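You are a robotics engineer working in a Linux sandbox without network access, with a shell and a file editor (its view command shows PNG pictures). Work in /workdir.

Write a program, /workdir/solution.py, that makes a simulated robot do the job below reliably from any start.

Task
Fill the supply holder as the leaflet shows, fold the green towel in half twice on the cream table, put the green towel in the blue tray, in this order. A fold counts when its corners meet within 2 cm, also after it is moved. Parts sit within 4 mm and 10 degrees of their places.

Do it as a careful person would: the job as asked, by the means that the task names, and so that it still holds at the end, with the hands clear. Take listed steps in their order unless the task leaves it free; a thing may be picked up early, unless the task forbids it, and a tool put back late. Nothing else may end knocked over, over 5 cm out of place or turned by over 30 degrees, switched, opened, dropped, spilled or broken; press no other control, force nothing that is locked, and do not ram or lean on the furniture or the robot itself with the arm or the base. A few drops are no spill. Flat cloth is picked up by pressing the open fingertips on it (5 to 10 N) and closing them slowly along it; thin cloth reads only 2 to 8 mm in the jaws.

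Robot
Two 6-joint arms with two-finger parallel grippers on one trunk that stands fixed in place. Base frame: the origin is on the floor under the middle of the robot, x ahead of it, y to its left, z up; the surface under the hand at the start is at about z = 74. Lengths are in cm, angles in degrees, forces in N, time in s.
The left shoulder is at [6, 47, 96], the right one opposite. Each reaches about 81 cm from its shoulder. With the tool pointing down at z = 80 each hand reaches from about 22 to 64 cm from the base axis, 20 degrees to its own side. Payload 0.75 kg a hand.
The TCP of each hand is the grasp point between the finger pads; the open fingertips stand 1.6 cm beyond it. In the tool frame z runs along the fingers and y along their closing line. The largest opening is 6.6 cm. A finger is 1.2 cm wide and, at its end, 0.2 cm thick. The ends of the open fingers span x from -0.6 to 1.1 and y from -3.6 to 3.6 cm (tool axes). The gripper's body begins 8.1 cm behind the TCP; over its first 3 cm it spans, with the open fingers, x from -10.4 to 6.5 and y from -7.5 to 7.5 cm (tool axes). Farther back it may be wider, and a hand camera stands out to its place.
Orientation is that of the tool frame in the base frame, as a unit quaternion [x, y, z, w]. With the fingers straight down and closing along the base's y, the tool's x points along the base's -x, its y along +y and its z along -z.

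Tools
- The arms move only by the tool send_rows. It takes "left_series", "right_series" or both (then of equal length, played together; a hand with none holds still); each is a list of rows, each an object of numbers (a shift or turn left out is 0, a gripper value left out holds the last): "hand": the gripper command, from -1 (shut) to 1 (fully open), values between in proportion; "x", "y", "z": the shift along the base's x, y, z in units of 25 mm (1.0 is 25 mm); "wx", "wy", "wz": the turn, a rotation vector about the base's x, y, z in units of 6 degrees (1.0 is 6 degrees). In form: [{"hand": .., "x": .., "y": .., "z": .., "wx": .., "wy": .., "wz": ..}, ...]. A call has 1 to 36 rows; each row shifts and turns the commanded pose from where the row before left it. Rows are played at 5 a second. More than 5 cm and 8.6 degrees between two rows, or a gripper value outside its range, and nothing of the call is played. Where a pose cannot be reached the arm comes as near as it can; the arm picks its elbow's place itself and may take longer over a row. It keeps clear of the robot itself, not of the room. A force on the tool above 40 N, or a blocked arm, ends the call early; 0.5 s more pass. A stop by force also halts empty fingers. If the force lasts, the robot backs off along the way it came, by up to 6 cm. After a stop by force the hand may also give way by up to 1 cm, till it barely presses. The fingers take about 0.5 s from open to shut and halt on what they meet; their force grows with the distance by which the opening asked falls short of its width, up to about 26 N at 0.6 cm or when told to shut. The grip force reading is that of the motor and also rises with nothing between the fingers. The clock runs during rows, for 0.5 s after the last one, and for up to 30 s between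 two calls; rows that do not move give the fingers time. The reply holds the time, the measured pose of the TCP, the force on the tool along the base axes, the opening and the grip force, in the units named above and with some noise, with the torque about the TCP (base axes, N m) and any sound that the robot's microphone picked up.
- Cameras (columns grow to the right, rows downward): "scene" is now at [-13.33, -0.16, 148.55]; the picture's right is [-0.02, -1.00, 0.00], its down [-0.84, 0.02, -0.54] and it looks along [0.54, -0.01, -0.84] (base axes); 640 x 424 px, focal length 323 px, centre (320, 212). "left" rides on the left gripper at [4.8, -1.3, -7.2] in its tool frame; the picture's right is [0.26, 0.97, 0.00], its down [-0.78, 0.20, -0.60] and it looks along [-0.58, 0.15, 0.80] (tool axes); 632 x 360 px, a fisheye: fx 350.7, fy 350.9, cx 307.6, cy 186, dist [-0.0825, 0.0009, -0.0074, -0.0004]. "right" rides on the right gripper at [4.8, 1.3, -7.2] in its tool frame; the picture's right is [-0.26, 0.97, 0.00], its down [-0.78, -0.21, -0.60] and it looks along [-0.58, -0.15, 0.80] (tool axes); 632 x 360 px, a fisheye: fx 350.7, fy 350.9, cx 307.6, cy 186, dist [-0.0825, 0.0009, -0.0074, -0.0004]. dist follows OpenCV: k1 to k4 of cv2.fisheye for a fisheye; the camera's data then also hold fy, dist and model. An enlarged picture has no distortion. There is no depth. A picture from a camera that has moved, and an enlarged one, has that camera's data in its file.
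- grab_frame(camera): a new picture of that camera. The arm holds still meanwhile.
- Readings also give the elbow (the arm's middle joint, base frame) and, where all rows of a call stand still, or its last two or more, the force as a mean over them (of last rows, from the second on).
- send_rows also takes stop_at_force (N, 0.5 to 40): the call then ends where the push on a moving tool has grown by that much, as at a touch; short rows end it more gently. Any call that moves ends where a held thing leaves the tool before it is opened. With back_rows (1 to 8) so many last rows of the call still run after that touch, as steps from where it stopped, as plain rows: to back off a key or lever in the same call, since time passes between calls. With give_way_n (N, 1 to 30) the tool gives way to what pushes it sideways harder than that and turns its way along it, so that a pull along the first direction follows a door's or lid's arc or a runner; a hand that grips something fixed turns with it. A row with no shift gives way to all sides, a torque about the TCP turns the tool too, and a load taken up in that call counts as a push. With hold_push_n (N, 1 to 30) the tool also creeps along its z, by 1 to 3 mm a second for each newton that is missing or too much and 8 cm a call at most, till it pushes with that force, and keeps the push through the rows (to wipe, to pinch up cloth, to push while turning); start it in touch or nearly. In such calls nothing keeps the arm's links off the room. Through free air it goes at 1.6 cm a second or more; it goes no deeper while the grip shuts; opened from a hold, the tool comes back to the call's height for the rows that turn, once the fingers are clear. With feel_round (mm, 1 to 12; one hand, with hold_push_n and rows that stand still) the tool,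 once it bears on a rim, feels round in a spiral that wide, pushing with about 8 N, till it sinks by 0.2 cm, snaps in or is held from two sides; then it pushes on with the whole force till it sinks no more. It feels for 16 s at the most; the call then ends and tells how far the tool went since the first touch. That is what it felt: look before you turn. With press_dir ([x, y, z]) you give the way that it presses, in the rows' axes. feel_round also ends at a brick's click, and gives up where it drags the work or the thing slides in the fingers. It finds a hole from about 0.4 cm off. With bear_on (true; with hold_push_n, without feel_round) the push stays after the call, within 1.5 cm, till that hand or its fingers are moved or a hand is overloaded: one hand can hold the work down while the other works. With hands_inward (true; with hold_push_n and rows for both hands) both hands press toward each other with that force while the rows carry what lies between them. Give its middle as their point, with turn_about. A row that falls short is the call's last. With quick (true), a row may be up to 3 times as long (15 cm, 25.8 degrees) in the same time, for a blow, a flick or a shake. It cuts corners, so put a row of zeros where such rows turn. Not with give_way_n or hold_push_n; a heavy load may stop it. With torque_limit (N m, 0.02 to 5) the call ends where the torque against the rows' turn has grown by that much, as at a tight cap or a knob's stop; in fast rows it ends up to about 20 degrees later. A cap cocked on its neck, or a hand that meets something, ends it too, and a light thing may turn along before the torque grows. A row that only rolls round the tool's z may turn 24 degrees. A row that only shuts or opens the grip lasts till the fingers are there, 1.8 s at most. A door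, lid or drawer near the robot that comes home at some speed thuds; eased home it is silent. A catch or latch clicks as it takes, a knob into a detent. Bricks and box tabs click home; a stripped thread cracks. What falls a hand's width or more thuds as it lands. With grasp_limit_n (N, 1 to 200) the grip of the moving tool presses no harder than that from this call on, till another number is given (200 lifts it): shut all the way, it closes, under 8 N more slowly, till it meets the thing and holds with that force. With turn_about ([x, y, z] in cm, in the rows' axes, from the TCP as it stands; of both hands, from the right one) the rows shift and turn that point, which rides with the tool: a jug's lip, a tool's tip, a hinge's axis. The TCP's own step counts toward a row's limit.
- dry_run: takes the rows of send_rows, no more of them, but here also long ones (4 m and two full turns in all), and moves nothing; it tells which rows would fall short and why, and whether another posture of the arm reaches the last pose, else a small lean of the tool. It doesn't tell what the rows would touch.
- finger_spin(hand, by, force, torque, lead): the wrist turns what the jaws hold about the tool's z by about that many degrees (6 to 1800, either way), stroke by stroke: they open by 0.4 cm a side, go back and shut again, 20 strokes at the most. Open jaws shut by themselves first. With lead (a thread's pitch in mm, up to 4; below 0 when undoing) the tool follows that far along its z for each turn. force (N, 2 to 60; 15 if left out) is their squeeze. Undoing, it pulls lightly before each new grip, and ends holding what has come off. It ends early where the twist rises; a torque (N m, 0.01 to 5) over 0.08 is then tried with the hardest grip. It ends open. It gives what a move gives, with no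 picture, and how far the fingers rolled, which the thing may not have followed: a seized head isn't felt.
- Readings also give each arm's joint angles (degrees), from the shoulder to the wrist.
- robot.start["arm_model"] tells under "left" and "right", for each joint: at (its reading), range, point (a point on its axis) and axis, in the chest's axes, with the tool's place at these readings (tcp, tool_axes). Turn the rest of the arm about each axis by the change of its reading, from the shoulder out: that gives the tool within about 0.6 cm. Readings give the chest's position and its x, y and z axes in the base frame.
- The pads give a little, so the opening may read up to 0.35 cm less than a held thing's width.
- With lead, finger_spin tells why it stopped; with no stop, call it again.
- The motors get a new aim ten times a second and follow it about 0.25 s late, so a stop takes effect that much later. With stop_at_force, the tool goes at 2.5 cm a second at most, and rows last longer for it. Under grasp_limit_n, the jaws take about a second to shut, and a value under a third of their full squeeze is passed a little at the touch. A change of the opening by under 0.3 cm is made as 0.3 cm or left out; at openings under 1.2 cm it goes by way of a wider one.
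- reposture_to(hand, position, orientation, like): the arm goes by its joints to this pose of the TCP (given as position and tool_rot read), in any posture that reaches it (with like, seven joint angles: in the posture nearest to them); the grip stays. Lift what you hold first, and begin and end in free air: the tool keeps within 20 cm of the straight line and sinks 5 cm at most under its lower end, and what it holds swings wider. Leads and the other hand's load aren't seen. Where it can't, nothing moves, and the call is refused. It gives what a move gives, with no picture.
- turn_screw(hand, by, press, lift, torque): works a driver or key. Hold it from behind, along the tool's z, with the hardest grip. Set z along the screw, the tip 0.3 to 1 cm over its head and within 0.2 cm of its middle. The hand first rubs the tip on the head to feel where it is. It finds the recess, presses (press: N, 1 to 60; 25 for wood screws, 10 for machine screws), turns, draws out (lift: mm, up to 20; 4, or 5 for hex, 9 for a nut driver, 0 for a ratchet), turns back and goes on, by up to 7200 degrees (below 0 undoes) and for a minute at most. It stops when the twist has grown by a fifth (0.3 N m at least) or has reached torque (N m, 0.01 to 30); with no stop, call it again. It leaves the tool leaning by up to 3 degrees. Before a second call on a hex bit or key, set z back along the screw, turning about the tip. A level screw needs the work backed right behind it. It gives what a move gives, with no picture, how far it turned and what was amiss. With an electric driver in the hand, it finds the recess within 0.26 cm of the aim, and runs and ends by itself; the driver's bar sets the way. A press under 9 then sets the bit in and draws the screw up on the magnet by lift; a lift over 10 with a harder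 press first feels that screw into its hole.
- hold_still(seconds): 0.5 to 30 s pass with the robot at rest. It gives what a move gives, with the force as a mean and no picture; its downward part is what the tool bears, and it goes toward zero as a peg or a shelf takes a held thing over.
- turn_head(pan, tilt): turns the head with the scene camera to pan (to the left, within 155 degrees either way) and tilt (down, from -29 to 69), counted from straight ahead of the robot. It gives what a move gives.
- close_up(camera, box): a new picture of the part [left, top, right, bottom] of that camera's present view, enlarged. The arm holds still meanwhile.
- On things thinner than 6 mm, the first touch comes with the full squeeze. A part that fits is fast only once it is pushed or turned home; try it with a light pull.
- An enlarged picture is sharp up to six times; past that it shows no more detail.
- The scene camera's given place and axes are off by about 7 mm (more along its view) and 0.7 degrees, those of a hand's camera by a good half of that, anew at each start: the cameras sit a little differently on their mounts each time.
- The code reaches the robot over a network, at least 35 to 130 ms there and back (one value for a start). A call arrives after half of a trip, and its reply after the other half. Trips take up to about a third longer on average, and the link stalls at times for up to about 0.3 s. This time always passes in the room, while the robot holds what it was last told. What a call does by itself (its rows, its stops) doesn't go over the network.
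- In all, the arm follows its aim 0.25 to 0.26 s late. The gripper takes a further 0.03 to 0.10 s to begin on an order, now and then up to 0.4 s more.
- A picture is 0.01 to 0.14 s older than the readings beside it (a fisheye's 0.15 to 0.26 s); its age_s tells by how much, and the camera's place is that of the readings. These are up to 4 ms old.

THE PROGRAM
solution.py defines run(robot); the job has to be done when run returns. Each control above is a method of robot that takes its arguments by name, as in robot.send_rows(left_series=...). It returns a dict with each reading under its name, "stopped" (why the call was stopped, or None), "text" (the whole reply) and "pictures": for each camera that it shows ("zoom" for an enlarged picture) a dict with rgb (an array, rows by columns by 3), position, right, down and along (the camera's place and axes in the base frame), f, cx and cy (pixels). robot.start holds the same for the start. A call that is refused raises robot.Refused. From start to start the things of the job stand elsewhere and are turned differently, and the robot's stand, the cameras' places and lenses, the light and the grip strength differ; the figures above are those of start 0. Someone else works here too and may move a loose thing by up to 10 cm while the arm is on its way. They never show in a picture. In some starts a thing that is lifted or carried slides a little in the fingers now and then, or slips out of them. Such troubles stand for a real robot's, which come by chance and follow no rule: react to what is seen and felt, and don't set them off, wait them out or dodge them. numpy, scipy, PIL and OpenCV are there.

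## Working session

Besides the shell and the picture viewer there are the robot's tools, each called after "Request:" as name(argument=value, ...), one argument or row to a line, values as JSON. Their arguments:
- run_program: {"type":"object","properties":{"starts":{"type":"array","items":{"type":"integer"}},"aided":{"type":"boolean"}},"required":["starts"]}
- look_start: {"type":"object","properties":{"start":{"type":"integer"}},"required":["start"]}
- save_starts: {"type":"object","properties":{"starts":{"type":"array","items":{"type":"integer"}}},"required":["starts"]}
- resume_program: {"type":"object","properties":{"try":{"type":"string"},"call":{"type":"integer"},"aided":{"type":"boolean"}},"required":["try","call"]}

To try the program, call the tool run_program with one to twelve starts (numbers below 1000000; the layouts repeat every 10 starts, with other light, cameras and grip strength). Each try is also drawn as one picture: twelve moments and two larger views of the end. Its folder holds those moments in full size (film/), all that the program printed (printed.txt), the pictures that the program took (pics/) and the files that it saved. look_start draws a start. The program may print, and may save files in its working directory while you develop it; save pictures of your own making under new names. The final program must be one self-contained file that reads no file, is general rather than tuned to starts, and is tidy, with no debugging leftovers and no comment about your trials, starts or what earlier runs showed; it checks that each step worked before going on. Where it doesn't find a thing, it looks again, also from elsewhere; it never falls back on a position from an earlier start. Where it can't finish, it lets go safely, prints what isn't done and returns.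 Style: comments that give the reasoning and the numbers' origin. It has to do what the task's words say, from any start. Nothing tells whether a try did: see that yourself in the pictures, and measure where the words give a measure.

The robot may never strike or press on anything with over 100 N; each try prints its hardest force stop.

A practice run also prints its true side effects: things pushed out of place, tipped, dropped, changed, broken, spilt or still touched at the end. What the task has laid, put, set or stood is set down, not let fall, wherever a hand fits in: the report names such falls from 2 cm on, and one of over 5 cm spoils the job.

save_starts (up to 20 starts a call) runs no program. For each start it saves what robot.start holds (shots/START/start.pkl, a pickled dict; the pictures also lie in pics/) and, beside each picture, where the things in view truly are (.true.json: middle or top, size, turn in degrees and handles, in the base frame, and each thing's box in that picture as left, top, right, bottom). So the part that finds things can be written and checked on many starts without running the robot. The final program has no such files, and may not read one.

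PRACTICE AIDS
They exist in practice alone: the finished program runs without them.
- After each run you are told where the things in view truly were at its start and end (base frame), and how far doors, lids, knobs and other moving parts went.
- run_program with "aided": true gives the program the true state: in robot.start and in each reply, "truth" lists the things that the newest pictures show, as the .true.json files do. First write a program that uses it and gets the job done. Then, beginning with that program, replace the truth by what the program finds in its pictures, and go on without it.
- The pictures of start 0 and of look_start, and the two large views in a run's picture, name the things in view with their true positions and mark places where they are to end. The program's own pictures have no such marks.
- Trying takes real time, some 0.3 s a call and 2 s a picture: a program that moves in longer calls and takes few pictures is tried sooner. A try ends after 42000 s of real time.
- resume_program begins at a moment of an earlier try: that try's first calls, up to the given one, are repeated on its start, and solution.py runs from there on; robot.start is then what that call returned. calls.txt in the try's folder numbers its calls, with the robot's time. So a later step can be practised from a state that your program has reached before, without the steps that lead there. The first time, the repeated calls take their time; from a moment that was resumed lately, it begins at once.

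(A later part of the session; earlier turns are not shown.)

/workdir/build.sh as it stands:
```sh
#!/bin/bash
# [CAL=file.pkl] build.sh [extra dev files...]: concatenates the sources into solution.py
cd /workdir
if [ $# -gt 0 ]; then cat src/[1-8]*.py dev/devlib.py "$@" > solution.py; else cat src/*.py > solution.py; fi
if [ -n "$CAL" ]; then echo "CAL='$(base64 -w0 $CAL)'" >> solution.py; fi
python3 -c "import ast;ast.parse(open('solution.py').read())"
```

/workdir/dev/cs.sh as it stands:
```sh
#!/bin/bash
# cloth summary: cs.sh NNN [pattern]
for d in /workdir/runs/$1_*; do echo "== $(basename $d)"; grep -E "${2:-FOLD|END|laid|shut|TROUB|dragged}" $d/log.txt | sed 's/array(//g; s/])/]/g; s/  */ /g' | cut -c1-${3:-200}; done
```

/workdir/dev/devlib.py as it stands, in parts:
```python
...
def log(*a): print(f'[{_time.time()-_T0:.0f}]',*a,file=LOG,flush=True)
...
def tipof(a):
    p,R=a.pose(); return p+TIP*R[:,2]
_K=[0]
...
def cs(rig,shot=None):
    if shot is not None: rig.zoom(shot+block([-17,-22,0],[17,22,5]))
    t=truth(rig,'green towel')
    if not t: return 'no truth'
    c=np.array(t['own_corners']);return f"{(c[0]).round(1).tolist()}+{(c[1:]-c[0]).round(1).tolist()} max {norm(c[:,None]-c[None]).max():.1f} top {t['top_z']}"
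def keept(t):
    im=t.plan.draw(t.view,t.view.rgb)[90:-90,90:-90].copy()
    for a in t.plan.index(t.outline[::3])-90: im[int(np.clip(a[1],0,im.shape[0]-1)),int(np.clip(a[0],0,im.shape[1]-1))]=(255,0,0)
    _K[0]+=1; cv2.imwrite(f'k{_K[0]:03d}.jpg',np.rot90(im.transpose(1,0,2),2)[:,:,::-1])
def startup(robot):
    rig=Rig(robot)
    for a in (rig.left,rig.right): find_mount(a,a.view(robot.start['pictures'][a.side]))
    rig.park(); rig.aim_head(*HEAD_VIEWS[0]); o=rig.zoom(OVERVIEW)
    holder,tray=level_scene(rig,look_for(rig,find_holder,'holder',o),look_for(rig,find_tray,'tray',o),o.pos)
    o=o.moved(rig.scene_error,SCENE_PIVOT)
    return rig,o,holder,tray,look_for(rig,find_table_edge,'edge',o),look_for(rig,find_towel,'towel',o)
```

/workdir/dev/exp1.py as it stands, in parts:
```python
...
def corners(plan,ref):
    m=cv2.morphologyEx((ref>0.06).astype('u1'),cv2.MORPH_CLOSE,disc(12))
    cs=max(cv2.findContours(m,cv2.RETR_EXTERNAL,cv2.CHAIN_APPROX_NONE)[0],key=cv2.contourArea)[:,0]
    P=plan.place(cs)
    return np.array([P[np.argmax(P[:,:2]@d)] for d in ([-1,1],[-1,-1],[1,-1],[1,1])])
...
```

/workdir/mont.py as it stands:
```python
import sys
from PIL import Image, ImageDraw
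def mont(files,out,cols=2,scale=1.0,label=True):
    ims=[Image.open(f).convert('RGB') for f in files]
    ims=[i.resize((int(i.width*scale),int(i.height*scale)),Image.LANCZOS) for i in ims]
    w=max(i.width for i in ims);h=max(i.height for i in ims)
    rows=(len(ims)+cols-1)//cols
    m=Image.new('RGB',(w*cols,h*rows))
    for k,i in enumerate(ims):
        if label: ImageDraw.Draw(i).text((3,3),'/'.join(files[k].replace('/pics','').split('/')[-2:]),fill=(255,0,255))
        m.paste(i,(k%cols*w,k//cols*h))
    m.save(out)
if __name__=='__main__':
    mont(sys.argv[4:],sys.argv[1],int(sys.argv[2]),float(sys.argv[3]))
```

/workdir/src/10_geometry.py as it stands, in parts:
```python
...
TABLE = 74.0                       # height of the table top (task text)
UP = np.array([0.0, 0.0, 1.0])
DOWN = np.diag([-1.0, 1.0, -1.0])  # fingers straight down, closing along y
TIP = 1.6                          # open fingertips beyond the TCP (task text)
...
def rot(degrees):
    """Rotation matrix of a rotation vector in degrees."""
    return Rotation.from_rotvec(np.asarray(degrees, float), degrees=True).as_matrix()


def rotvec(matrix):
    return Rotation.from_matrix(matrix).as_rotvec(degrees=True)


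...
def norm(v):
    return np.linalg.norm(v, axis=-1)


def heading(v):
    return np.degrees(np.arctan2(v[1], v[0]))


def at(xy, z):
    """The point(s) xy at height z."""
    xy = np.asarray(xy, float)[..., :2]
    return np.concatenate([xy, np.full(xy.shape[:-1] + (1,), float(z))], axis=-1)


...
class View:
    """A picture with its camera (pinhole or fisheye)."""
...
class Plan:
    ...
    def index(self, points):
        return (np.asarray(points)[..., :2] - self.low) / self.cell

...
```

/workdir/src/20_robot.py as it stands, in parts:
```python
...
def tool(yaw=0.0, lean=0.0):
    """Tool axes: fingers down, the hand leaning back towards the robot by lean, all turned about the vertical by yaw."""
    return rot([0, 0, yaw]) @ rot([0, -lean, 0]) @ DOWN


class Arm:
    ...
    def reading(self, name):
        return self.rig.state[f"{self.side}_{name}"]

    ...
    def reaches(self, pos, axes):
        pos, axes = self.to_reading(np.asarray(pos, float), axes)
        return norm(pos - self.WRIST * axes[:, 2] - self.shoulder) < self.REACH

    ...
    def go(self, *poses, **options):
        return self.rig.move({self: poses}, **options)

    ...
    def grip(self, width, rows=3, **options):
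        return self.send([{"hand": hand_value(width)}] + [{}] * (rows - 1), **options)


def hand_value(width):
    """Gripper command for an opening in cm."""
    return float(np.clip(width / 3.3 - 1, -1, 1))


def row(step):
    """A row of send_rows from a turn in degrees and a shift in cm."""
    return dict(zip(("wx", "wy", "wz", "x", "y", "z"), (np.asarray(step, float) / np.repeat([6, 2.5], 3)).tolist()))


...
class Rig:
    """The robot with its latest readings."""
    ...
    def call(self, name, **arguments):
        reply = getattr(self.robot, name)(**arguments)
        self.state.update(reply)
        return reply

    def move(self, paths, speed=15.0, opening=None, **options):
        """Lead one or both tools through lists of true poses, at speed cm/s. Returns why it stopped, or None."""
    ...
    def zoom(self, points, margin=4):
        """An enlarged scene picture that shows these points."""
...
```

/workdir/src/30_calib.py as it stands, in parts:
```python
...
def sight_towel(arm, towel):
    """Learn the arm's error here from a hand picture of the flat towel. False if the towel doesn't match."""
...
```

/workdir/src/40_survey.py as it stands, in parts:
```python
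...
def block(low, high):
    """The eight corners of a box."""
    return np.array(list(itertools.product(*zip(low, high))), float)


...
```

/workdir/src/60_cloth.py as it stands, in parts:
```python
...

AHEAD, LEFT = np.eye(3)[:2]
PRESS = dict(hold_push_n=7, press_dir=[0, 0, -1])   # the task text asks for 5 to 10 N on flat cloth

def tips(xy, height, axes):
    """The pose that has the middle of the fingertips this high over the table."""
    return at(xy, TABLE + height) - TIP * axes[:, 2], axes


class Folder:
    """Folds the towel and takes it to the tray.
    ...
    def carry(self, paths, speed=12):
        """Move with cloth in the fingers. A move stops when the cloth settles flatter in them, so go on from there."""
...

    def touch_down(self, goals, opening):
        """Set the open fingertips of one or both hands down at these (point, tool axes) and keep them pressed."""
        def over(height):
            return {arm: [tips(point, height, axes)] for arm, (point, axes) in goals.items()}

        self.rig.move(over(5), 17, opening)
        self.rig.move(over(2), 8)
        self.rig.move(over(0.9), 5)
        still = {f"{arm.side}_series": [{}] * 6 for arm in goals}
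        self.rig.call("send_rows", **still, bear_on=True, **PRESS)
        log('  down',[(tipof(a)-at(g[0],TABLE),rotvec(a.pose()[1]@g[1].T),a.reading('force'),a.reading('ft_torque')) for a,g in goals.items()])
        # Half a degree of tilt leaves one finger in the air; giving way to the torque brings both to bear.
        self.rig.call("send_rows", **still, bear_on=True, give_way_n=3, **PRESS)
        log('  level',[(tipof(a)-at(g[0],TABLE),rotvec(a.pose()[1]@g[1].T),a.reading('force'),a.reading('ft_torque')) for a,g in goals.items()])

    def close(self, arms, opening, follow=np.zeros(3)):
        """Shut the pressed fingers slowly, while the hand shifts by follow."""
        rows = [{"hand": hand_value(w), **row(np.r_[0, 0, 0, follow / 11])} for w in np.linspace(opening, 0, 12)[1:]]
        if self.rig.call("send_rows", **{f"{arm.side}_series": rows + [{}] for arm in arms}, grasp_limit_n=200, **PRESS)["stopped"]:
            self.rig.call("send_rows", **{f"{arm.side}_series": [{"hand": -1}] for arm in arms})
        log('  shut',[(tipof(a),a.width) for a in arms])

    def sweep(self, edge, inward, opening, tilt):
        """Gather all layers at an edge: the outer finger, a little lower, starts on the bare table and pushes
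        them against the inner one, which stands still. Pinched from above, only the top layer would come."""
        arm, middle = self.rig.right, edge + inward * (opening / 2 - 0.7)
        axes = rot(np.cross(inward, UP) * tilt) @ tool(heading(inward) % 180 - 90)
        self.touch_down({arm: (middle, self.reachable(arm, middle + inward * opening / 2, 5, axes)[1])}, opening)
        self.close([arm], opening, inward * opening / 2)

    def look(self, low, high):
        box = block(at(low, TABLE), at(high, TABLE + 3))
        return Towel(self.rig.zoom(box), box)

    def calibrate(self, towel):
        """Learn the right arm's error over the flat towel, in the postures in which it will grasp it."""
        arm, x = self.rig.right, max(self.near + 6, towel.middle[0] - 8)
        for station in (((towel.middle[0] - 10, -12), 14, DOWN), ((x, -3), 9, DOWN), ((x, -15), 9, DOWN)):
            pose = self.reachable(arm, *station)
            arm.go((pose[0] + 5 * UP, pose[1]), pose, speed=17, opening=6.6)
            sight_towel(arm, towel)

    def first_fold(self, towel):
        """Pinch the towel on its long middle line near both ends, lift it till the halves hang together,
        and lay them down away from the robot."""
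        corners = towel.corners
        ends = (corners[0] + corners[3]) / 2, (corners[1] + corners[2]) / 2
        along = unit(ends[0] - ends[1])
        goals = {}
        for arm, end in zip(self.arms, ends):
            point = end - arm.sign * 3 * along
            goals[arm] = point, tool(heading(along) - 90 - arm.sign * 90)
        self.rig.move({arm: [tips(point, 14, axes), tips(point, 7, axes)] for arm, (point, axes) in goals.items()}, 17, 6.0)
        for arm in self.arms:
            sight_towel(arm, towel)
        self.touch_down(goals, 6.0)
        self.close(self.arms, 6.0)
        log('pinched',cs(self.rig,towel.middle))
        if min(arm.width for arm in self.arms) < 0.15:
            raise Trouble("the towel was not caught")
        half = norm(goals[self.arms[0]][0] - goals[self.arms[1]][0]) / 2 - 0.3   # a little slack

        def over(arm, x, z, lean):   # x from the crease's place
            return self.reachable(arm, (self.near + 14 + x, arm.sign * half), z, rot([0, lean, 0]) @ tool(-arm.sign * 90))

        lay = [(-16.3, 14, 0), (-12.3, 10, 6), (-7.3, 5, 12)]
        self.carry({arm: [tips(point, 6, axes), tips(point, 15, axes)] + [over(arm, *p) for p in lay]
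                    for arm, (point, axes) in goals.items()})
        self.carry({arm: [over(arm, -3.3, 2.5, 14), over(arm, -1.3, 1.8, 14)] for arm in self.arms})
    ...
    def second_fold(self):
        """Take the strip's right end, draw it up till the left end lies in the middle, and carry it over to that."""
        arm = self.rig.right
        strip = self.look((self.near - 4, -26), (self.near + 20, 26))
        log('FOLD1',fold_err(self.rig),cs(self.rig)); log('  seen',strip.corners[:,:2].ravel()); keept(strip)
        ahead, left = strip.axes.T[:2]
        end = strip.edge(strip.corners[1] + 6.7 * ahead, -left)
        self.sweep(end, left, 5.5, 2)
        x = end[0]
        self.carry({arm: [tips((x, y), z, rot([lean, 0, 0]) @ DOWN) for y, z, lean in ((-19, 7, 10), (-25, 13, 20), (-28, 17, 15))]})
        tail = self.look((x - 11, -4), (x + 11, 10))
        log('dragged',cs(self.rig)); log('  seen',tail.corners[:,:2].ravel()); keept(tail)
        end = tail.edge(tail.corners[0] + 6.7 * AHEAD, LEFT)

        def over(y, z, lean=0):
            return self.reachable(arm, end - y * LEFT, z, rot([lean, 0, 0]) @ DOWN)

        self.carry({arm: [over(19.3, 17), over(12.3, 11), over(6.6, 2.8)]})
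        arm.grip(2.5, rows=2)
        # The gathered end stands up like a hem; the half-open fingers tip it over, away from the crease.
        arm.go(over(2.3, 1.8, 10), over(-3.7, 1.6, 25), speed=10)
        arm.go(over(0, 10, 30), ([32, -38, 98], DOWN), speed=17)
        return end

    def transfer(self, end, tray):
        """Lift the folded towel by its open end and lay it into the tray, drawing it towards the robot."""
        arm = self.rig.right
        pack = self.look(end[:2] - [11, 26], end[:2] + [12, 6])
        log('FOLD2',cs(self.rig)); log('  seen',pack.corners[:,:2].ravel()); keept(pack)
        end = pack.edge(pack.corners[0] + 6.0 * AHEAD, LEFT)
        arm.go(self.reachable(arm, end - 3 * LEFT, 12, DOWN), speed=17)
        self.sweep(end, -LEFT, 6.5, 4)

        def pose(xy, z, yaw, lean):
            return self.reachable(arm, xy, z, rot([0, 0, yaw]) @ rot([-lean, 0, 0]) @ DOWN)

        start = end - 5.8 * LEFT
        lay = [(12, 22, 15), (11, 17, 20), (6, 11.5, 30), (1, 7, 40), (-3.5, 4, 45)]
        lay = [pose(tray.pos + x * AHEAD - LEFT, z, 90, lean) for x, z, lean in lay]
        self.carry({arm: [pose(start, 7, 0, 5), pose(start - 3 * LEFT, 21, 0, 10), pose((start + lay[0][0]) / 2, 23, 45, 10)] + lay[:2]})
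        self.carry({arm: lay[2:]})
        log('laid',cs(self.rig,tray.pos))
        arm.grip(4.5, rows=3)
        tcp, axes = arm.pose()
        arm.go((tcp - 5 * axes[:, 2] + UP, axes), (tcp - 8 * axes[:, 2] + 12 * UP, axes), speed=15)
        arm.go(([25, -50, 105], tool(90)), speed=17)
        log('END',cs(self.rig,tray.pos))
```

View /workdir/pics/a.png

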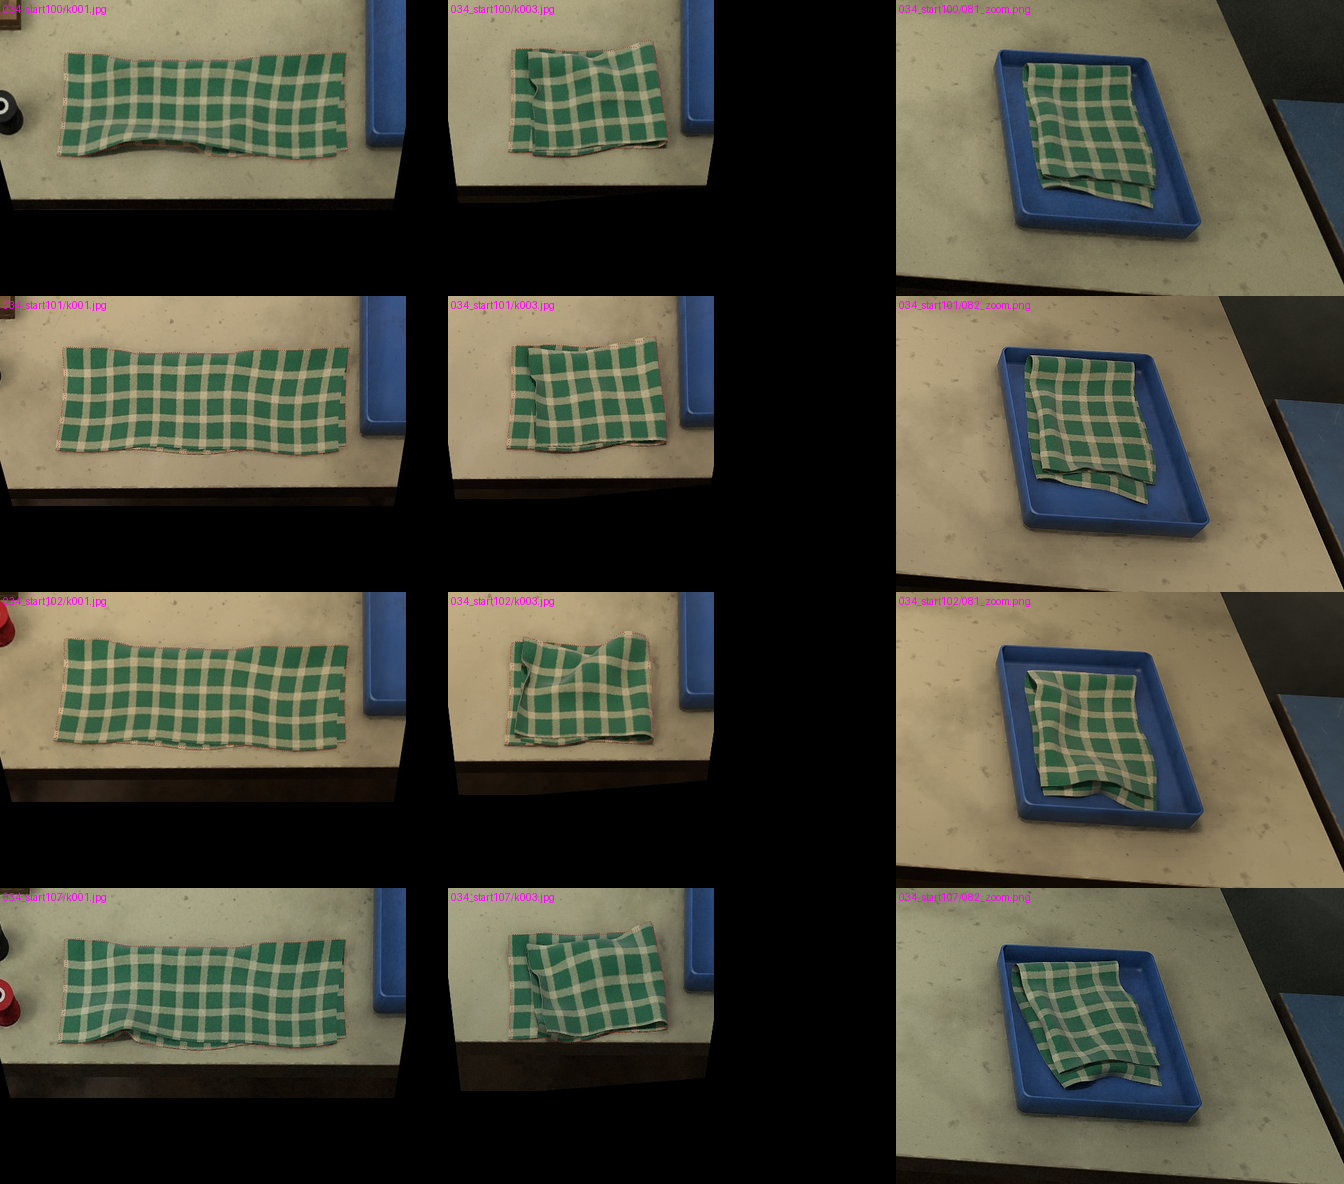

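```bash
cd /workdir
python3 - <<'E'
p='/workdir/src/60_cloth.py'; s=open(p).read()
a=s.index('    def touch_down'); b=s.index('    def look')
s=s[:a]+'''    def touch_down(self, goals, opening):
        """Set the open fingertips of one or both hands down at these (point, tool axes) and keep them pressed."""
        def over(height):
            return {arm: [tips(point, height, axes)] for arm, (point, axes) in goals.items()}

        self.rig.move(over(5), 17, opening)
        self.rig.move(over(2.2), 8)
        self.rig.move(over(1.1), 5)
        still = {f"{arm.side}_series": [{}] * 6 for arm in goals}
        self.rig.call("send_rows", **still, bear_on=True, **PRESS)
        # Half a degree of tilt leaves one finger in the air; giving way to the torque brings both to bear.
        self.rig.call("send_rows", **still, bear_on=True, give_way_n=3, **PRESS)
        log('  level',[(tipof(a)-at(g[0],TABLE),rotvec(a.pose()[1]@g[1].T),a.reading('force'),a.reading('ft_torque')) for a,g in goals.items()])

    def close(self, arms, opening, steps=np.zeros((11, 6))):
        """Shut the pressed fingers slowly, while the hand makes these steps (turn, shift)."""
        rows = [{"hand": hand_value(w), **row(step)} for w, step in zip(np.linspace(opening, 0, 12)[1:], steps)]
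        if self.rig.call("send_rows", **{f"{arm.side}_series": rows + [{}] for arm in arms}, grasp_limit_n=200, **PRESS)["stopped"]:
            self.rig.call("send_rows", **{f"{arm.side}_series": [{"hand": -1}] for arm in arms})
        log('  shut',[(tipof(a),a.width,rotvec(a.pose()[1]@DOWN.T)) for a in arms])

    def sweep(self, edge, inward, lean, opening, layers):
        """Gather all layers at an edge: the outer finger slides on the bare table and pushes them against the
        inner one, which stands still on them. Pinched from above, only the top layer would come."""
        arm, across = self.rig.right, np.cross(inward, UP)
        gaps = np.linspace(opening, 0, 12)
        tilts = np.minimum(np.degrees(np.arctan2(layers * LAYER, gaps)), 10)
        axes = rot(across * tilts[0]) @ tool(heading(inward) % 180 - 90, lean)
        self.touch_down({arm: (edge + inward * (opening / 2 - 0.7), axes)}, opening)
        turns = np.diff(tilts)[:, None] * across
        self.close([arm], opening, np.hstack([turns, inward * opening / 22 + np.cross(np.radians(turns), UP * TIP)]))

'''+s[b:]
s=s.replace("AHEAD, LEFT = np.eye(3)[:2]","AHEAD, LEFT = np.eye(3)[:2]\nLAYER = 0.1                                          # thickness of the pressed cloth")
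s=s.replace("point = end - arm.sign * 3 * along\n","point = end - arm.sign * 3 * along - 0.3 * AHEAD\n")
s=s.replace("half = norm(goals[self.arms[0]][0] - goals[self.arms[1]][0]) / 2 - 0.3   # a little slack","half = norm(self.arms[0].pose()[0] - self.arms[1].pose()[0]) / 2 + 0.1")
s=s.replace("        log('pinched',cs(self.rig,towel.middle))\n","")
a=s.index('        self.sweep(end, left, 5.5, 2)'); b=s.index('    def transfer')
s=s[:a]+'''        x = end[0]
        back = next((b for b in range(0, 30, 5) if arm.reaches(*tips((x, -3.5), 3, rot([-30, 0, 0]) @ tool(0, b)))), 30)
        self.sweep(end, left, back, 5.5, 2)

        def over(xy, z, lean=0):   # the hand leans to the left
            poses = [tips(xy, z, rot([-less, 0, 0]) @ tool(0, back)) for less in range(lean, lean - 20, -2)]
            return next((pose for pose in poses if arm.reaches(*pose)), poses[-1])

        self.carry({arm: [over((x, -19), 7, -10), over((x, -25), 13, -20), over((x, -29), 17, -15)]})
        tail = self.look((x - 11, -4), (x + 11, 10))
        log('dragged',back,cs(self.rig)); log('  seen',tail.corners[:,:2].ravel()); keept(tail)
        end = tail.edge(tail.corners[0] + 6.7 * AHEAD, LEFT)
        self.carry({arm: [over(end - 19.3 * LEFT, 17), over(end - 12.3 * LEFT, 11, 10), over(end - 7 * LEFT, 5.5, 25)]})
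        self.carry({arm: [over(end - 4 * LEFT, 2.8, 30)]})
        snap(self.rig,'over',end-4*LEFT)
        arm.grip(6.0, rows=3)
        snap(self.rig,'opened',end-4*LEFT)
        tcp, axes = arm.pose()
        arm.go((tcp - 2 * axes[:, 2] + 6 * UP, axes), (tcp + 12 * UP, tool(0, back)), speed=12)
        arm.go(([32, -38, 98], DOWN), speed=17)
        return end

'''+s[b:]
s=s.replace('''        self.sweep(end, -LEFT, 6.5, 4)
''','''        self.sweep(end, -LEFT, 0, 6.5, 4)
        snap(self.rig,'swept',end-5*LEFT)
''')
s=s.replace('''        self.carry({arm: [pose(start, 7, 0, 5), pose(start - 3 * LEFT, 21, 0, 10), pose((start + lay[0][0]) / 2, 23, 45, 10)] + lay[:2]})
        self.carry({arm: lay[2:]})
        log('laid',cs(self.rig,tray.pos))
        arm.grip(4.5, rows=3)
''','''        self.carry({arm: [pose(start, 7, 0, 10), pose(start - 3 * LEFT, 21, 0, 10)]})
        snap(self.rig,'hanging',tipof(arm)-8*UP)
        self.carry({arm: [pose((start + lay[0][0]) / 2, 23, 45, 10)] + lay[:2]})
        self.carry({arm: lay[2:]})
        snap(self.rig,'laid',tipof(arm))
        arm.grip(4.5, rows=3)
        snap(self.rig,'opened',tipof(arm))
''').replace("log('END',cs(self.rig,tray.pos))","snap(self.rig,'END',tray.pos)")
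open(p,'w').write(s)
open('/workdir/dev/devlib.py','a').write('''
def snap(rig,name,p,r=12):
    v=rig.zoom(p+block([-r,-r,0],[r,r,3])); _K[0]+=1; cv2.imwrite(f'k{_K[0]:03d}.jpg',v.rgb[:,:,::-1]); log('SNAP',name,_K[0],cs(rig),round(rig.right.width,2),tipof(rig.right))
def savecal(rig,**k):
    _pickle.dump(dict(k,arms=[{n:getattr(a,n,None) for n in ('sightings','weights','mount','model')} for a in (rig.left,rig.right)],err=rig.scene_error,frame={n:(v if n!='rgb' else None) for n,v in rig.frame.__dict__.items()}),open('cal.pkl','wb'))
def loadcal(robot):
    import base64
    c=_pickle.loads(base64.b64decode(CAL)); st0=dict(robot.start); st0['arm_model']={s:d['model'] for s,d in zip(('left','right'),c['arms'])}
    class R: start=st0
    rig=Rig(R); rig.robot=robot
    for a,d in zip((rig.left,rig.right),c['arms']): a.__dict__.update(d)
    rig.scene_error=c['err']; rig.frame=View.__new__(View); rig.frame.__dict__.update(c['frame'])
    return rig,c
''')
E
cat > dev/exp23.py <<'E'
def run(robot):
    rig,o,holder,tray,edge,towel=startup(robot); log(edge,tray.pos,towel.corners[:,:2].ravel(),cs(rig))
    A=rig.left; A.go((at(towel.middle+[-10,12,0],90),DOWN),speed=20); sight_towel(A,towel)
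    try:
        F=Folder(rig,edge); F.calibrate(towel); F.first_fold(towel); savecal(rig,edge=edge,tray=(tray.pos,tray.axes)); end=F.second_fold(); F.transfer(end,tray)
    except Trouble as e: log('TROUBLE',e)
E
./build.sh dev/exp23.py
```

```text
(no output)
```

Request:
run_program(
  starts=[100,101,102,107],
  aided=true,
)

```text
start 100: the program ran to its end; ended at 119 s after 72 calls; force stops 0; side effects: none; picture: runs/035_start100/film.png
truly, at the start (base frame, cm): green wire spool middle [43.4, 43.1, 75.5], turned -92.0 degrees; red wire spool middle [40.3, 54.5, 75.5], turned -176.0 degrees; black wire spool middle [36.3, 27.5, 75.5], turned -26.0 degrees; glue bottle middle [49.8, 50.3, 77.9], turned -51.0 degrees; blue fuse jar middle [36.3, 34.7, 76.1], turned -118.0 degrees; yellow grease pot middle [34.6, 42.6, 75.6], turned 12.0 degrees; green towel middle [42.1, 2.2, 74.1], its own corners [[26.1, 21.8, 74.1], [29.5, -18.2, 74.1], [57.2, -16.9, 74.1], [53.8, 23.0, 74.1]], 100% lying open; cream table top [60.0, 1.5, 74.0], turned -90.0 degrees; towel tray top [45.0, -33.0, 74.4], turned -90.0 degrees; blue tray middle [45.0, -33.0, 75.7], turned -90.0 degrees; leaflet middle [75.4, 29.7, 87.3], turned -102.0 degrees
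truly, at the end (base frame, cm): green wire spool middle [43.4, 43.1, 75.5], turned -92.0 degrees; red wire spool middle [40.3, 54.5, 75.5], turned -176.0 degrees; black wire spool middle [36.3, 27.5, 75.5], turned -26.0 degrees; glue bottle middle [49.8, 50.3, 77.9], turned -51.0 degrees; blue fuse jar middle [36.3, 34.7, 76.1], turned -118.0 degrees; yellow grease pot middle [34.6, 42.6, 75.6], turned 12.0 degrees; green towel middle [45.3, -33.9, 74.9], its own corners [[33.8, -39.1, 74.5], [35.2, -39.0, 74.8], [35.3, -38.7, 75.0], [36.8, -39.8, 74.5]], 27% lying open; cream table top [60.0, 1.5, 74.0], turned -90.0 degrees; towel tray top [45.0, -33.1, 74.4], turned -90.0 degrees; blue tray middle [45.0, -33.1, 75.7], turned -90.0 degrees

start 101: the program ran to its end; ended at 116 s after 71 calls; force stops 0; side effects: none; picture: runs/035_start101/film.png
truly, at the start (base frame, cm): green wire spool middle [42.2, 47.9, 75.5], turned -106.0 degrees; red wire spool middle [43.5, 39.5, 75.5], turned 169.0 degrees; black wire spool middle [41.1, 29.8, 75.5], turned 156.0 degrees; glue bottle middle [32.7, 34.9, 77.9], turned -107.0 degrees; blue fuse jar middle [29.2, 43.0, 76.1], turned 176.0 degrees; yellow grease pot middle [32.2, 53.2, 75.6], turned 138.0 degrees; green towel middle [50.4, 0.6, 74.1], its own corners [[35.0, 20.6, 74.1], [37.2, -19.4, 74.1], [64.9, -19.0, 74.1], [62.7, 21.1, 74.1]], 100% lying open; cream table top [60.0, 1.5, 74.0], turned -90.0 degrees; towel tray top [45.0, -33.0, 74.4], turned -90.0 degrees; leaflet middle [76.0, 32.2, 87.3], turned -95.0 degrees; blue tray middle [45.0, -33.0, 75.7], turned -90.0 degrees
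truly, at the end (base frame, cm): green wire spool middle [42.2, 47.9, 75.5], turned -106.0 degrees; red wire spool middle [43.5, 39.5, 75.5], turned 169.0 degrees; black wire spool middle [41.1, 29.8, 75.5], turned 156.0 degrees; glue bottle middle [32.7, 34.9, 77.9], turned -107.0 degrees; blue fuse jar middle [29.2, 43.0, 76.1], turned 176.0 degrees; yellow grease pot middle [32.2, 53.2, 75.6], turned 138.0 degrees; green towel middle [45.9, -34.3, 75.0], its own corners [[35.0, -39.2, 74.5], [36.1, -40.3, 74.5], [36.1, -39.9, 74.8], [37.2, -38.9, 74.5]], 26% lying open; cream table top [60.0, 1.5, 74.0], turned -90.0 degrees; towel tray top [45.2, -34.1, 74.4], turned -88.0 degrees; blue tray middle [45.2, -34.1, 75.7], turned -88.0 degrees

start 102: the program ran to its end; ended at 46 s after 31 calls; force stops 0; side effects: gamchha is still touched; picture: runs/035_start102/film.png
truly, at the start (base frame, cm): green wire spool middle [55.9, 51.4, 75.5], turned 69.0 degrees; red wire spool middle [49.5, 28.3, 75.5], turned -66.0 degrees; black wire spool middle [38.4, 42.5, 75.5], turned -151.0 degrees; glue bottle middle [38.4, 33.8, 77.9], turned 65.0 degrees; blue fuse jar middle [33.7, 53.8, 76.1], turned 80.0 degrees; yellow grease pot middle [43.2, 53.1, 75.6], turned -28.0 degrees; green towel middle [51.9, 0.5, 74.1], its own corners [[34.6, 18.9, 74.1], [40.8, -20.8, 74.1], [68.3, -17.5, 74.1], [62.1, 22.1, 74.1]], 100% lying open; cream table top [65.0, 1.5, 74.0], turned -90.0 degrees; towel tray top [50.0, -33.0, 74.4], turned -90.0 degrees; blue tray middle [50.0, -33.0, 75.7], turned -90.0 degrees
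truly, at the end (base frame, cm): green wire spool middle [55.9, 51.4, 75.5], turned 69.0 degrees; red wire spool middle [49.5, 28.3, 75.5], turned -66.0 degrees; black wire spool middle [38.4, 42.5, 75.5], turned -151.0 degrees; glue bottle middle [38.4, 33.8, 77.9], turned 65.0 degrees; blue fuse jar middle [33.7, 53.8, 76.1], turned 80.0 degrees; yellow grease pot middle [43.2, 53.1, 75.6], turned -28.0 degrees; green towel middle [53.0, 1.0, 74.2], its own corners [[36.8, 19.1, 74.1], [44.3, -20.4, 74.1], [69.8, -15.9, 74.1], [59.2, 22.7, 74.1]], 94% lying open; cream table top [65.0, 1.5, 74.0], turned -90.0 degrees; towel tray top [50.0, -33.0, 74.4], turned -90.0 degrees; blue tray middle [50.0, -33.0, 75.7], turned -90.0 degrees; leaflet middle [80.6, 33.0, 87.3], turned -103.0 degrees

start 107: the program ran to its end; ended at 116 s after 72 calls; force stops 0; side effects: none; picture: runs/035_start107/film.png
truly, at the start (base frame, cm): green wire spool middle [46.6, 47.4, 75.5], turned 171.0 degrees; red wire spool middle [42.5, 29.0, 75.5], turned -100.0 degrees; black wire spool middle [51.5, 30.7, 75.5], turned -166.0 degrees; glue bottle middle [49.1, 37.0, 77.9], turned -175.0 degrees; blue fuse jar middle [42.7, 37.4, 76.1], turned 32.0 degrees; yellow grease pot middle [62.8, 51.9, 75.6], turned 32.0 degrees; green towel middle [52.9, -1.1, 74.1], its own corners [[37.3, 18.7, 74.1], [40.0, -21.3, 74.1], [67.6, -20.5, 74.1], [65.0, 19.5, 74.1]], 100% lying open; cream table top [70.0, 1.5, 74.0], turned -90.0 degrees; towel tray top [55.0, -33.0, 74.4], turned -90.0 degrees; blue tray middle [55.0, -33.0, 75.7], turned -90.0 degrees
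truly, at the end (base frame, cm): green wire spool middle [46.6, 47.4, 75.5], turned 171.0 degrees; red wire spool middle [42.5, 29.0, 75.5], turned -100.0 degrees; black wire spool middle [51.5, 30.7, 75.5], turned -166.0 degrees; glue bottle middle [49.1, 37.0, 77.9], turned -175.0 degrees; blue fuse jar middle [42.7, 37.4, 76.1], turned 32.0 degrees; yellow grease pot middle [62.8, 51.9, 75.6], turned 32.0 degrees; green towel middle [44.2, -7.6, 74.5], its own corners [[37.2, 2.6, 74.3], [37.0, 1.4, 74.4], [37.1, 1.1, 74.6], [38.0, 1.2, 74.1]], 27% lying open; cream table top [70.0, 1.5, 74.0], turned -90.0 degrees; towel tray top [55.0, -33.0, 74.4], turned -90.0 degrees
```

```bash
cd /workdir; dev/cs.sh 035 "FOLD|SNAP|shut|TROUB|dragged" 200
L=""; for s in 100 101 102 107; do for k in 3 4 5; do L="$L runs/035_start$s/k00$k.jpg"; done; done; python3 mont.py pics/a.png 3 0.65 $L
L=""; for s in 100 101 102 107; do for k in 06 07 10; do L="$L runs/035_start$s/k0$k.jpg"; done; done; python3 mont.py pics/b.png 3 0.65 $L
```

```text
== 035_start100
[205] shut [([40.17, 19.12, 74.44], 0.22, [ 0.25, -1.21, -84.13]), ([ 42.45, -14.31, 74.45], 0.22, [ 0.06, -0.36, 95. ])]
[305] FOLD1 L [ 0.5 -1.3 -0.1] R [ 0.3 -1.3 -0.1] open 0.53 top 75.7 [31.3, 20.9, 74.2]+[[0.0, -40.1, 0.0], [0.3, -41.4, -0.1], [0.5, -1.3, -0.1]] max 41.4 top 75.7
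[366] shut [([ 38.05, -16.05, 74.86], 0.89, [ 9.32, -25.92, -2.34])]
[387] dragged 25 [30.4, 0.6, 74.2]+[[3.1, -31.7, 16.9], [3.9, -32.6, 16.3], [0.6, -1.1, -0.1]] max 36.7 top 93.4
[415] SNAP over 3 [30.4, 0.5, 74.2]+[[2.1, -6.1, 4.4], [2.2, -7.3, 4.0], [0.5, -1.1, -0.1]] max 8.6 top 79.9 0.3 [36.99 -3.82 76.73]
[430] SNAP opened 4 [30.4, 0.6, 74.2]+[[0.4, -1.3, 0.9], [0.7, -1.4, 1.4], [0.5, -1.2, -0.1]] max 2.1 top 76.2 5.99 [37.04 -3.72 76.7 ]
[449] FOLD2 [30.4, 0.6, 74.2]+[[0.4, -1.3, 0.6], [0.6, -1.3, 1.1], [0.5, -1.2, -0.1]] max 1.8 top 76.2
[505] shut [([36.08, -4.27, 74.68], 0.49, [-8.28, -1.23, 0.81])]
[507] SNAP swept 6 [33.4, -0.2, 75.2]+[[-0.7, -0.7, 1.2], [-1.8, -5.8, 3.8], [0.0, -1.6, 0.2]] max 7.2 top 79.3 0.49 [36.08 -4.27 74.68]
[534] SNAP hanging 7 [33.6, -5.1, 93.3]+[[-0.8, -0.8, 3.1], [-2.2, -4.9, 5.0], [0.0, -1.4, 0.8]] max 7.3 top 98.3 0.46 [36.28 -9.29 93.94]
[623] SNAP laid 8 [38.2, -37.3, 76.2]+[[-0.8, -1.1, 3.8], [0.5, -2.2, 6.4], [0.6, -0.2, 1.4]] max 6.8 top 82.6 0.43 [ 41.25 -34.06 79.06]
[638] SNAP opened 9 [35.5, -36.9, 75.6]+[[0.5, -1.4, 2.0], [0.7, -1.5, 2.5], [1.9, -1.4, 0.2]] max 3.0 top 80.4 4.51 [ 41.16 -33.95 79.09]
[652] SNAP END 10 [33.8, -39.1, 74.5]+[[1.4, 0.1, 0.3], [1.5, 0.4, 0.5], [3.0, -0.7, 0.0]] max 3.1 top 76.8 4.51 [ 24.95 -49.55 103.78]
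== 035_start101
[211] shut [([49.4 , 18.68, 74.22], 0.4, [ 0.53, -0.57, -86.54]), ([ 52.03, -14.82, 74.45], 0.47, [-0.3 , -1.09, 94.03])]
[325] FOLD1 L [ 0.8 -1.6 0. ] R [ 0.9 -1.4 -0.1] open 0.53 top 75.9 [30.3, 19.8, 74.1]+[[-0.2, -40.1, 0.1], [0.7, -41.5, 0.0], [0.8, -1.6, 0.0]] max 41.5 top 75.9
[376] shut [([ 38.86, -16.48, 74.7 ], 0.42, [ 9.48, -19.97, -1.31])]
[399] dragged 20 [30.2, -0.6, 74.2]+[[2.3, -33.0, 16.0], [4.4, -33.2, 15.7], [0.9, -1.5, -0.1]] max 37.0 top 93.7
[445] SNAP over 3 [30.2, -0.6, 74.1]+[[-0.2, -2.0, 1.7], [1.2, -7.2, 3.9], [0.9, -1.5, 0.0]] max 8.3 top 80.3 0.32 [37.82 -4.38 76.67]
[461] SNAP opened 4 [30.2, -0.6, 74.1]+[[-0.5, -1.7, 0.3], [0.2, -1.5, 1.1], [0.9, -1.5, 0.0]] max 1.9 top 76.8 6.02 [37.89 -4.3 76.68]
[480] FOLD2 [30.2, -0.6, 74.2]+[[-0.6, -1.8, 0.3], [0.2, -1.5, 0.7], [0.9, -1.5, -0.1]] max 1.9 top 76.2
[544] shut [([37.04, -4.88, 74.5 ], 1.03, [-8.84, -0.98, 0.74])]
[545] SNAP swept 6 [32.5, -2.3, 74.1]+[[-1.4, -0.4, 1.7], [-1.6, -0.9, 3.5], [0.5, -1.2, 0.0]] max 4.1 top 78.8 1.03 [37.04 -4.88 74.5 ]
[566] SNAP hanging 7 [32.3, -8.3, 92.6]+[[-1.1, 0.4, 1.7], [-0.9, -1.6, 6.5], [0.1, -1.3, 0.5]] max 6.8 top 99.1 0.97 [37.29 -9.7 93.97]
[627] SNAP laid 8 [40.5, -39.5, 76.1]+[[-0.9, -0.8, 1.5], [-2.7, -0.5, 5.1], [0.3, 0.8, 0.8]] max 5.8 top 82.0 0.42 [ 42.84 -33.37 78.9 ]
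[641] SNAP opened 9 [36.6, -37.4, 74.5]+[[0.2, -1.2, 0.6], [-0.2, -1.9, 2.3], [0.8, -1.5, 0.0]] max 3.0 top 79.8 4.5 [ 42.81 -33.39 78.87]
[656] SNAP END 10 [35.0, -39.2, 74.5]+[[1.1, -1.1, 0.0], [1.1, -0.7, 0.3], [2.2, 0.3, 0.0]] max 2.2 top 76.9 4.5 [ 25.29 -49.54 103.66]
== 035_start102
[162] shut [([48.43, 18.07, 74.05], 0.21, [ -0.07, -0.78, -80.25]), ([ 54.03, -15.21, 74.23], 0.0, [-0.38, -0.93, 99.29])]
[162] TROUBLE the towel was not caught
== 035_start107
[178] shut [([52.68, 14.66, 74.76], 0.22, [ 0.13, -1.42, -85.85]), ([ 55.15, -18.71, 74.4 ], 0.22, [-0.42, -1.42, 93.49])]
[267] FOLD1 L [ 0.6 -1.7 0. ] R [ 0.5 -1. -0.1] open 0.52 top 75.8 [38.2, 21.8, 74.1]+[[-0.1, -40.1, 0.1], [0.4, -41.1, 0.0], [0.6, -1.7, 0.0]] max 41.1 top 75.8
[342] shut [([ 46.7 , -16.24, 74.83], 0.47, [ 9.72, -30.46, -3.76])]
[361] dragged 30 [37.3, 2.1, 74.2]+[[3.7, -26.4, 17.9], [5.6, -33.0, 14.7], [0.9, -1.3, -0.1]] max 36.6 top 92.4
[390] SNAP over 3 [37.3, 2.1, 74.2]+[[2.2, -2.1, 2.3], [2.4, -8.6, 2.7], [0.9, -1.3, -0.1]] max 9.3 top 80.5 0.4 [45.32 -3.61 76.83]
[407] SNAP opened 4 [37.4, 2.1, 74.2]+[[0.2, -1.1, 0.4], [0.4, -1.5, 1.3], [0.8, -1.3, -0.1]] max 2.0 top 76.6 6.05 [45.35 -3.52 76.95]
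[423] FOLD2 [37.3, 2.1, 74.2]+[[0.2, -1.1, 0.2], [0.4, -1.4, 0.8], [0.9, -1.3, -0.1]] max 1.7 top 76.3
[478] shut [([44.16, -3.9 , 74.35], 2.38, [-7.7 , -0.95, 0.41])]
[481] SNAP swept 6 [38.3, 0.9, 74.2]+[[-0.2, -0.8, 1.3], [-0.1, -0.9, 3.2], [0.7, -0.7, 0.0]] max 3.3 top 78.6 2.38 [44.16 -3.9 74.35]
[495] SNAP hanging 7 [37.2, 2.6, 74.3]+[[-0.2, -1.2, 0.1], [-0.1, -1.5, 0.3], [0.8, -1.4, -0.2]] max 1.6 top 76.0 2.38 [44.64 -8.06 94.07]
[510] SNAP laid 8 [37.2, 2.6, 74.3]+[[-0.2, -1.2, 0.1], [-0.1, -1.5, 0.3], [0.8, -1.4, -0.2]] max 1.6 top 76.0 2.38 [ 52.33 -35.6 79.81]
[513] SNAP opened 9 [37.2, 2.6, 74.3]+[[-0.2, -1.2, 0.1], [-0.1, -1.5, 0.3], [0.8, -1.4, -0.2]] max 1.6 top 76.0 4.48 [ 52.33 -35.6 79.9 ]
[521] SNAP END 10 [37.2, 2.6, 74.3]+[[-0.2, -1.2, 0.1], [-0.1, -1.5, 0.3], [0.8, -1.4, -0.2]] max 1.6 top 76.0 4.48 [ 25.18 -49.89 104.3 ]Traceback (most recent call last):
  File "/workdir/mont.py", line 14, in <module>
    mont(sys.argv[4:],sys.argv[1],int(sys.argv[2]),float(sys.argv[3]))
    ~~~~^^^^^^^^^^^^^^^^^^^^^^^^^^^^^^^^^^^^^^^^^^^^^^^^^^^^^^^^^^^^^^
  File "/workdir/mont.py", line 4, in mont
    ims=[Image.open(f).convert('RGB') for f in files]
         ~~~~~~~~~~^^^
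    fp = builtins.open(filename, "rb")
FileNotFoundError: [Errno 2] No such file or directory: 'runs/035_start102/k003.jpg'
Traceback (most recent call last):
  File "/workdir/mont.py", line 14, in <module>
    mont(sys.argv[4:],sys.argv[1],int(sys.argv[2]),float(sys.argv[3]))
    ~~~~^^^^^^^^^^^^^^^^^^^^^^^^^^^^^^^^^^^^^^^^^^^^^^^^^^^^^^^^^^^^^^
  File "/workdir/mont.py", line 4, in mont
    ims=[Image.open(f).convert('RGB') for f in files]
         ~~~~~~~~~~^^^
FileNotFoundError: [Errno 2] No such file or directory: 'runs/035_start102/k006.jpg'
```

```bash
cd /workdir
L=""; for s in 100 101 107; do for k in 03 06 07 10; do L="$L runs/035_start$s/k0$k.jpg"; done; done; python3 mont.py pics/a.png 4 0.62 $L; python3 -c "
from PIL import Image; print(Image.open('/workdir/pics/a.png').size)"; dev/cs.sh 035 level 250 | head -20
```

```text
(1584, 786)
== 035_start100
[132] level [([ 0.15, -0.26, 0.4 ], [-0.2 , -0.24, 0.41], [-4.7, 3.2, 7.6], [0.06, 0.14, -0.01], ([-0.01, 0.01, 0.45], [ 0.03, -0.27, -0.13], [-2.2, -3.2, 7.5], [-0.03, 0.02, -0.01]]
[345] level [([-0.05, 0.15, 0.83], [ 0.32, -0.61, 0.29], [-3.3, -3.1, 12.0], [-0.18, 0.06, -0.09]]
[477] level [([0.08, 0.13, 0.58], [-0.17, -0.02, -0.12], [-5.1, -8.7, 8.7], [0.27, 0.04, 0.1]]
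== 035_start101
[131] level [([ 0.03, -0.01, 0.22], [-0.01, -0.39, -0.22], [-2.8, 3.0, 8.2], [0.03, -0.09, -0.02], ([0.23, 0.15, 0.48], [ 0.17, -0.22, -0.14], [-6.4, -5.7, 9.2], [-0.1, 0.09, -0.01]]
[357] level [([-0.13, 0. , 0.69], [-0.24, -0.03, 0.5 ], [-2.8, -0.5, 10.1], [-0.19, 0.09, -0.04]]
[517] level [([-0.02, -0.04, 0.53], [-0.3 , 0.29, 0.16], [-3.9, -7.5, 9.0], [0.19, 0.03, 0.04]]
== 035_start102
[131] level [([0.13, 0.12, 0.06], [-0.29, -0.25, -0.04], [-2.0, -0.3, 8.7], [0.03, -0.01, -0.05], ([0.19, 0.17, 0.24], [ 0.13, -0.39, -0.16], [-6.1, -5.5, 8.5], [-0.1, 0.31, 0.05]]
== 035_start107
[127] level [([ 0.28, -0.23, 0.74], [-0.26, -0.43, -0.01], [-7.1, 4.2, 9.6], [0.06, 0.23, -0.07], ([0.36, 0.29, 0.41], [ 0.49, -0.49, -0.34], [-4.5, -1.9, 8.3], [-0.13, 0.31, 0.02]]
[312] level [([-0.12, 0.1 , 0.8 ], [ 0.03, -0.21, 0.26], [-3.7, -0.2, 9.4], [-0.31, 0.05, -0.08]]
[457] level [([-0.16, -0.21, 0.35], [ 0.42, -0.44, -0.15], [2.2, 3.0, 9.7], [-0.04, 0.21, 0.15]]
```

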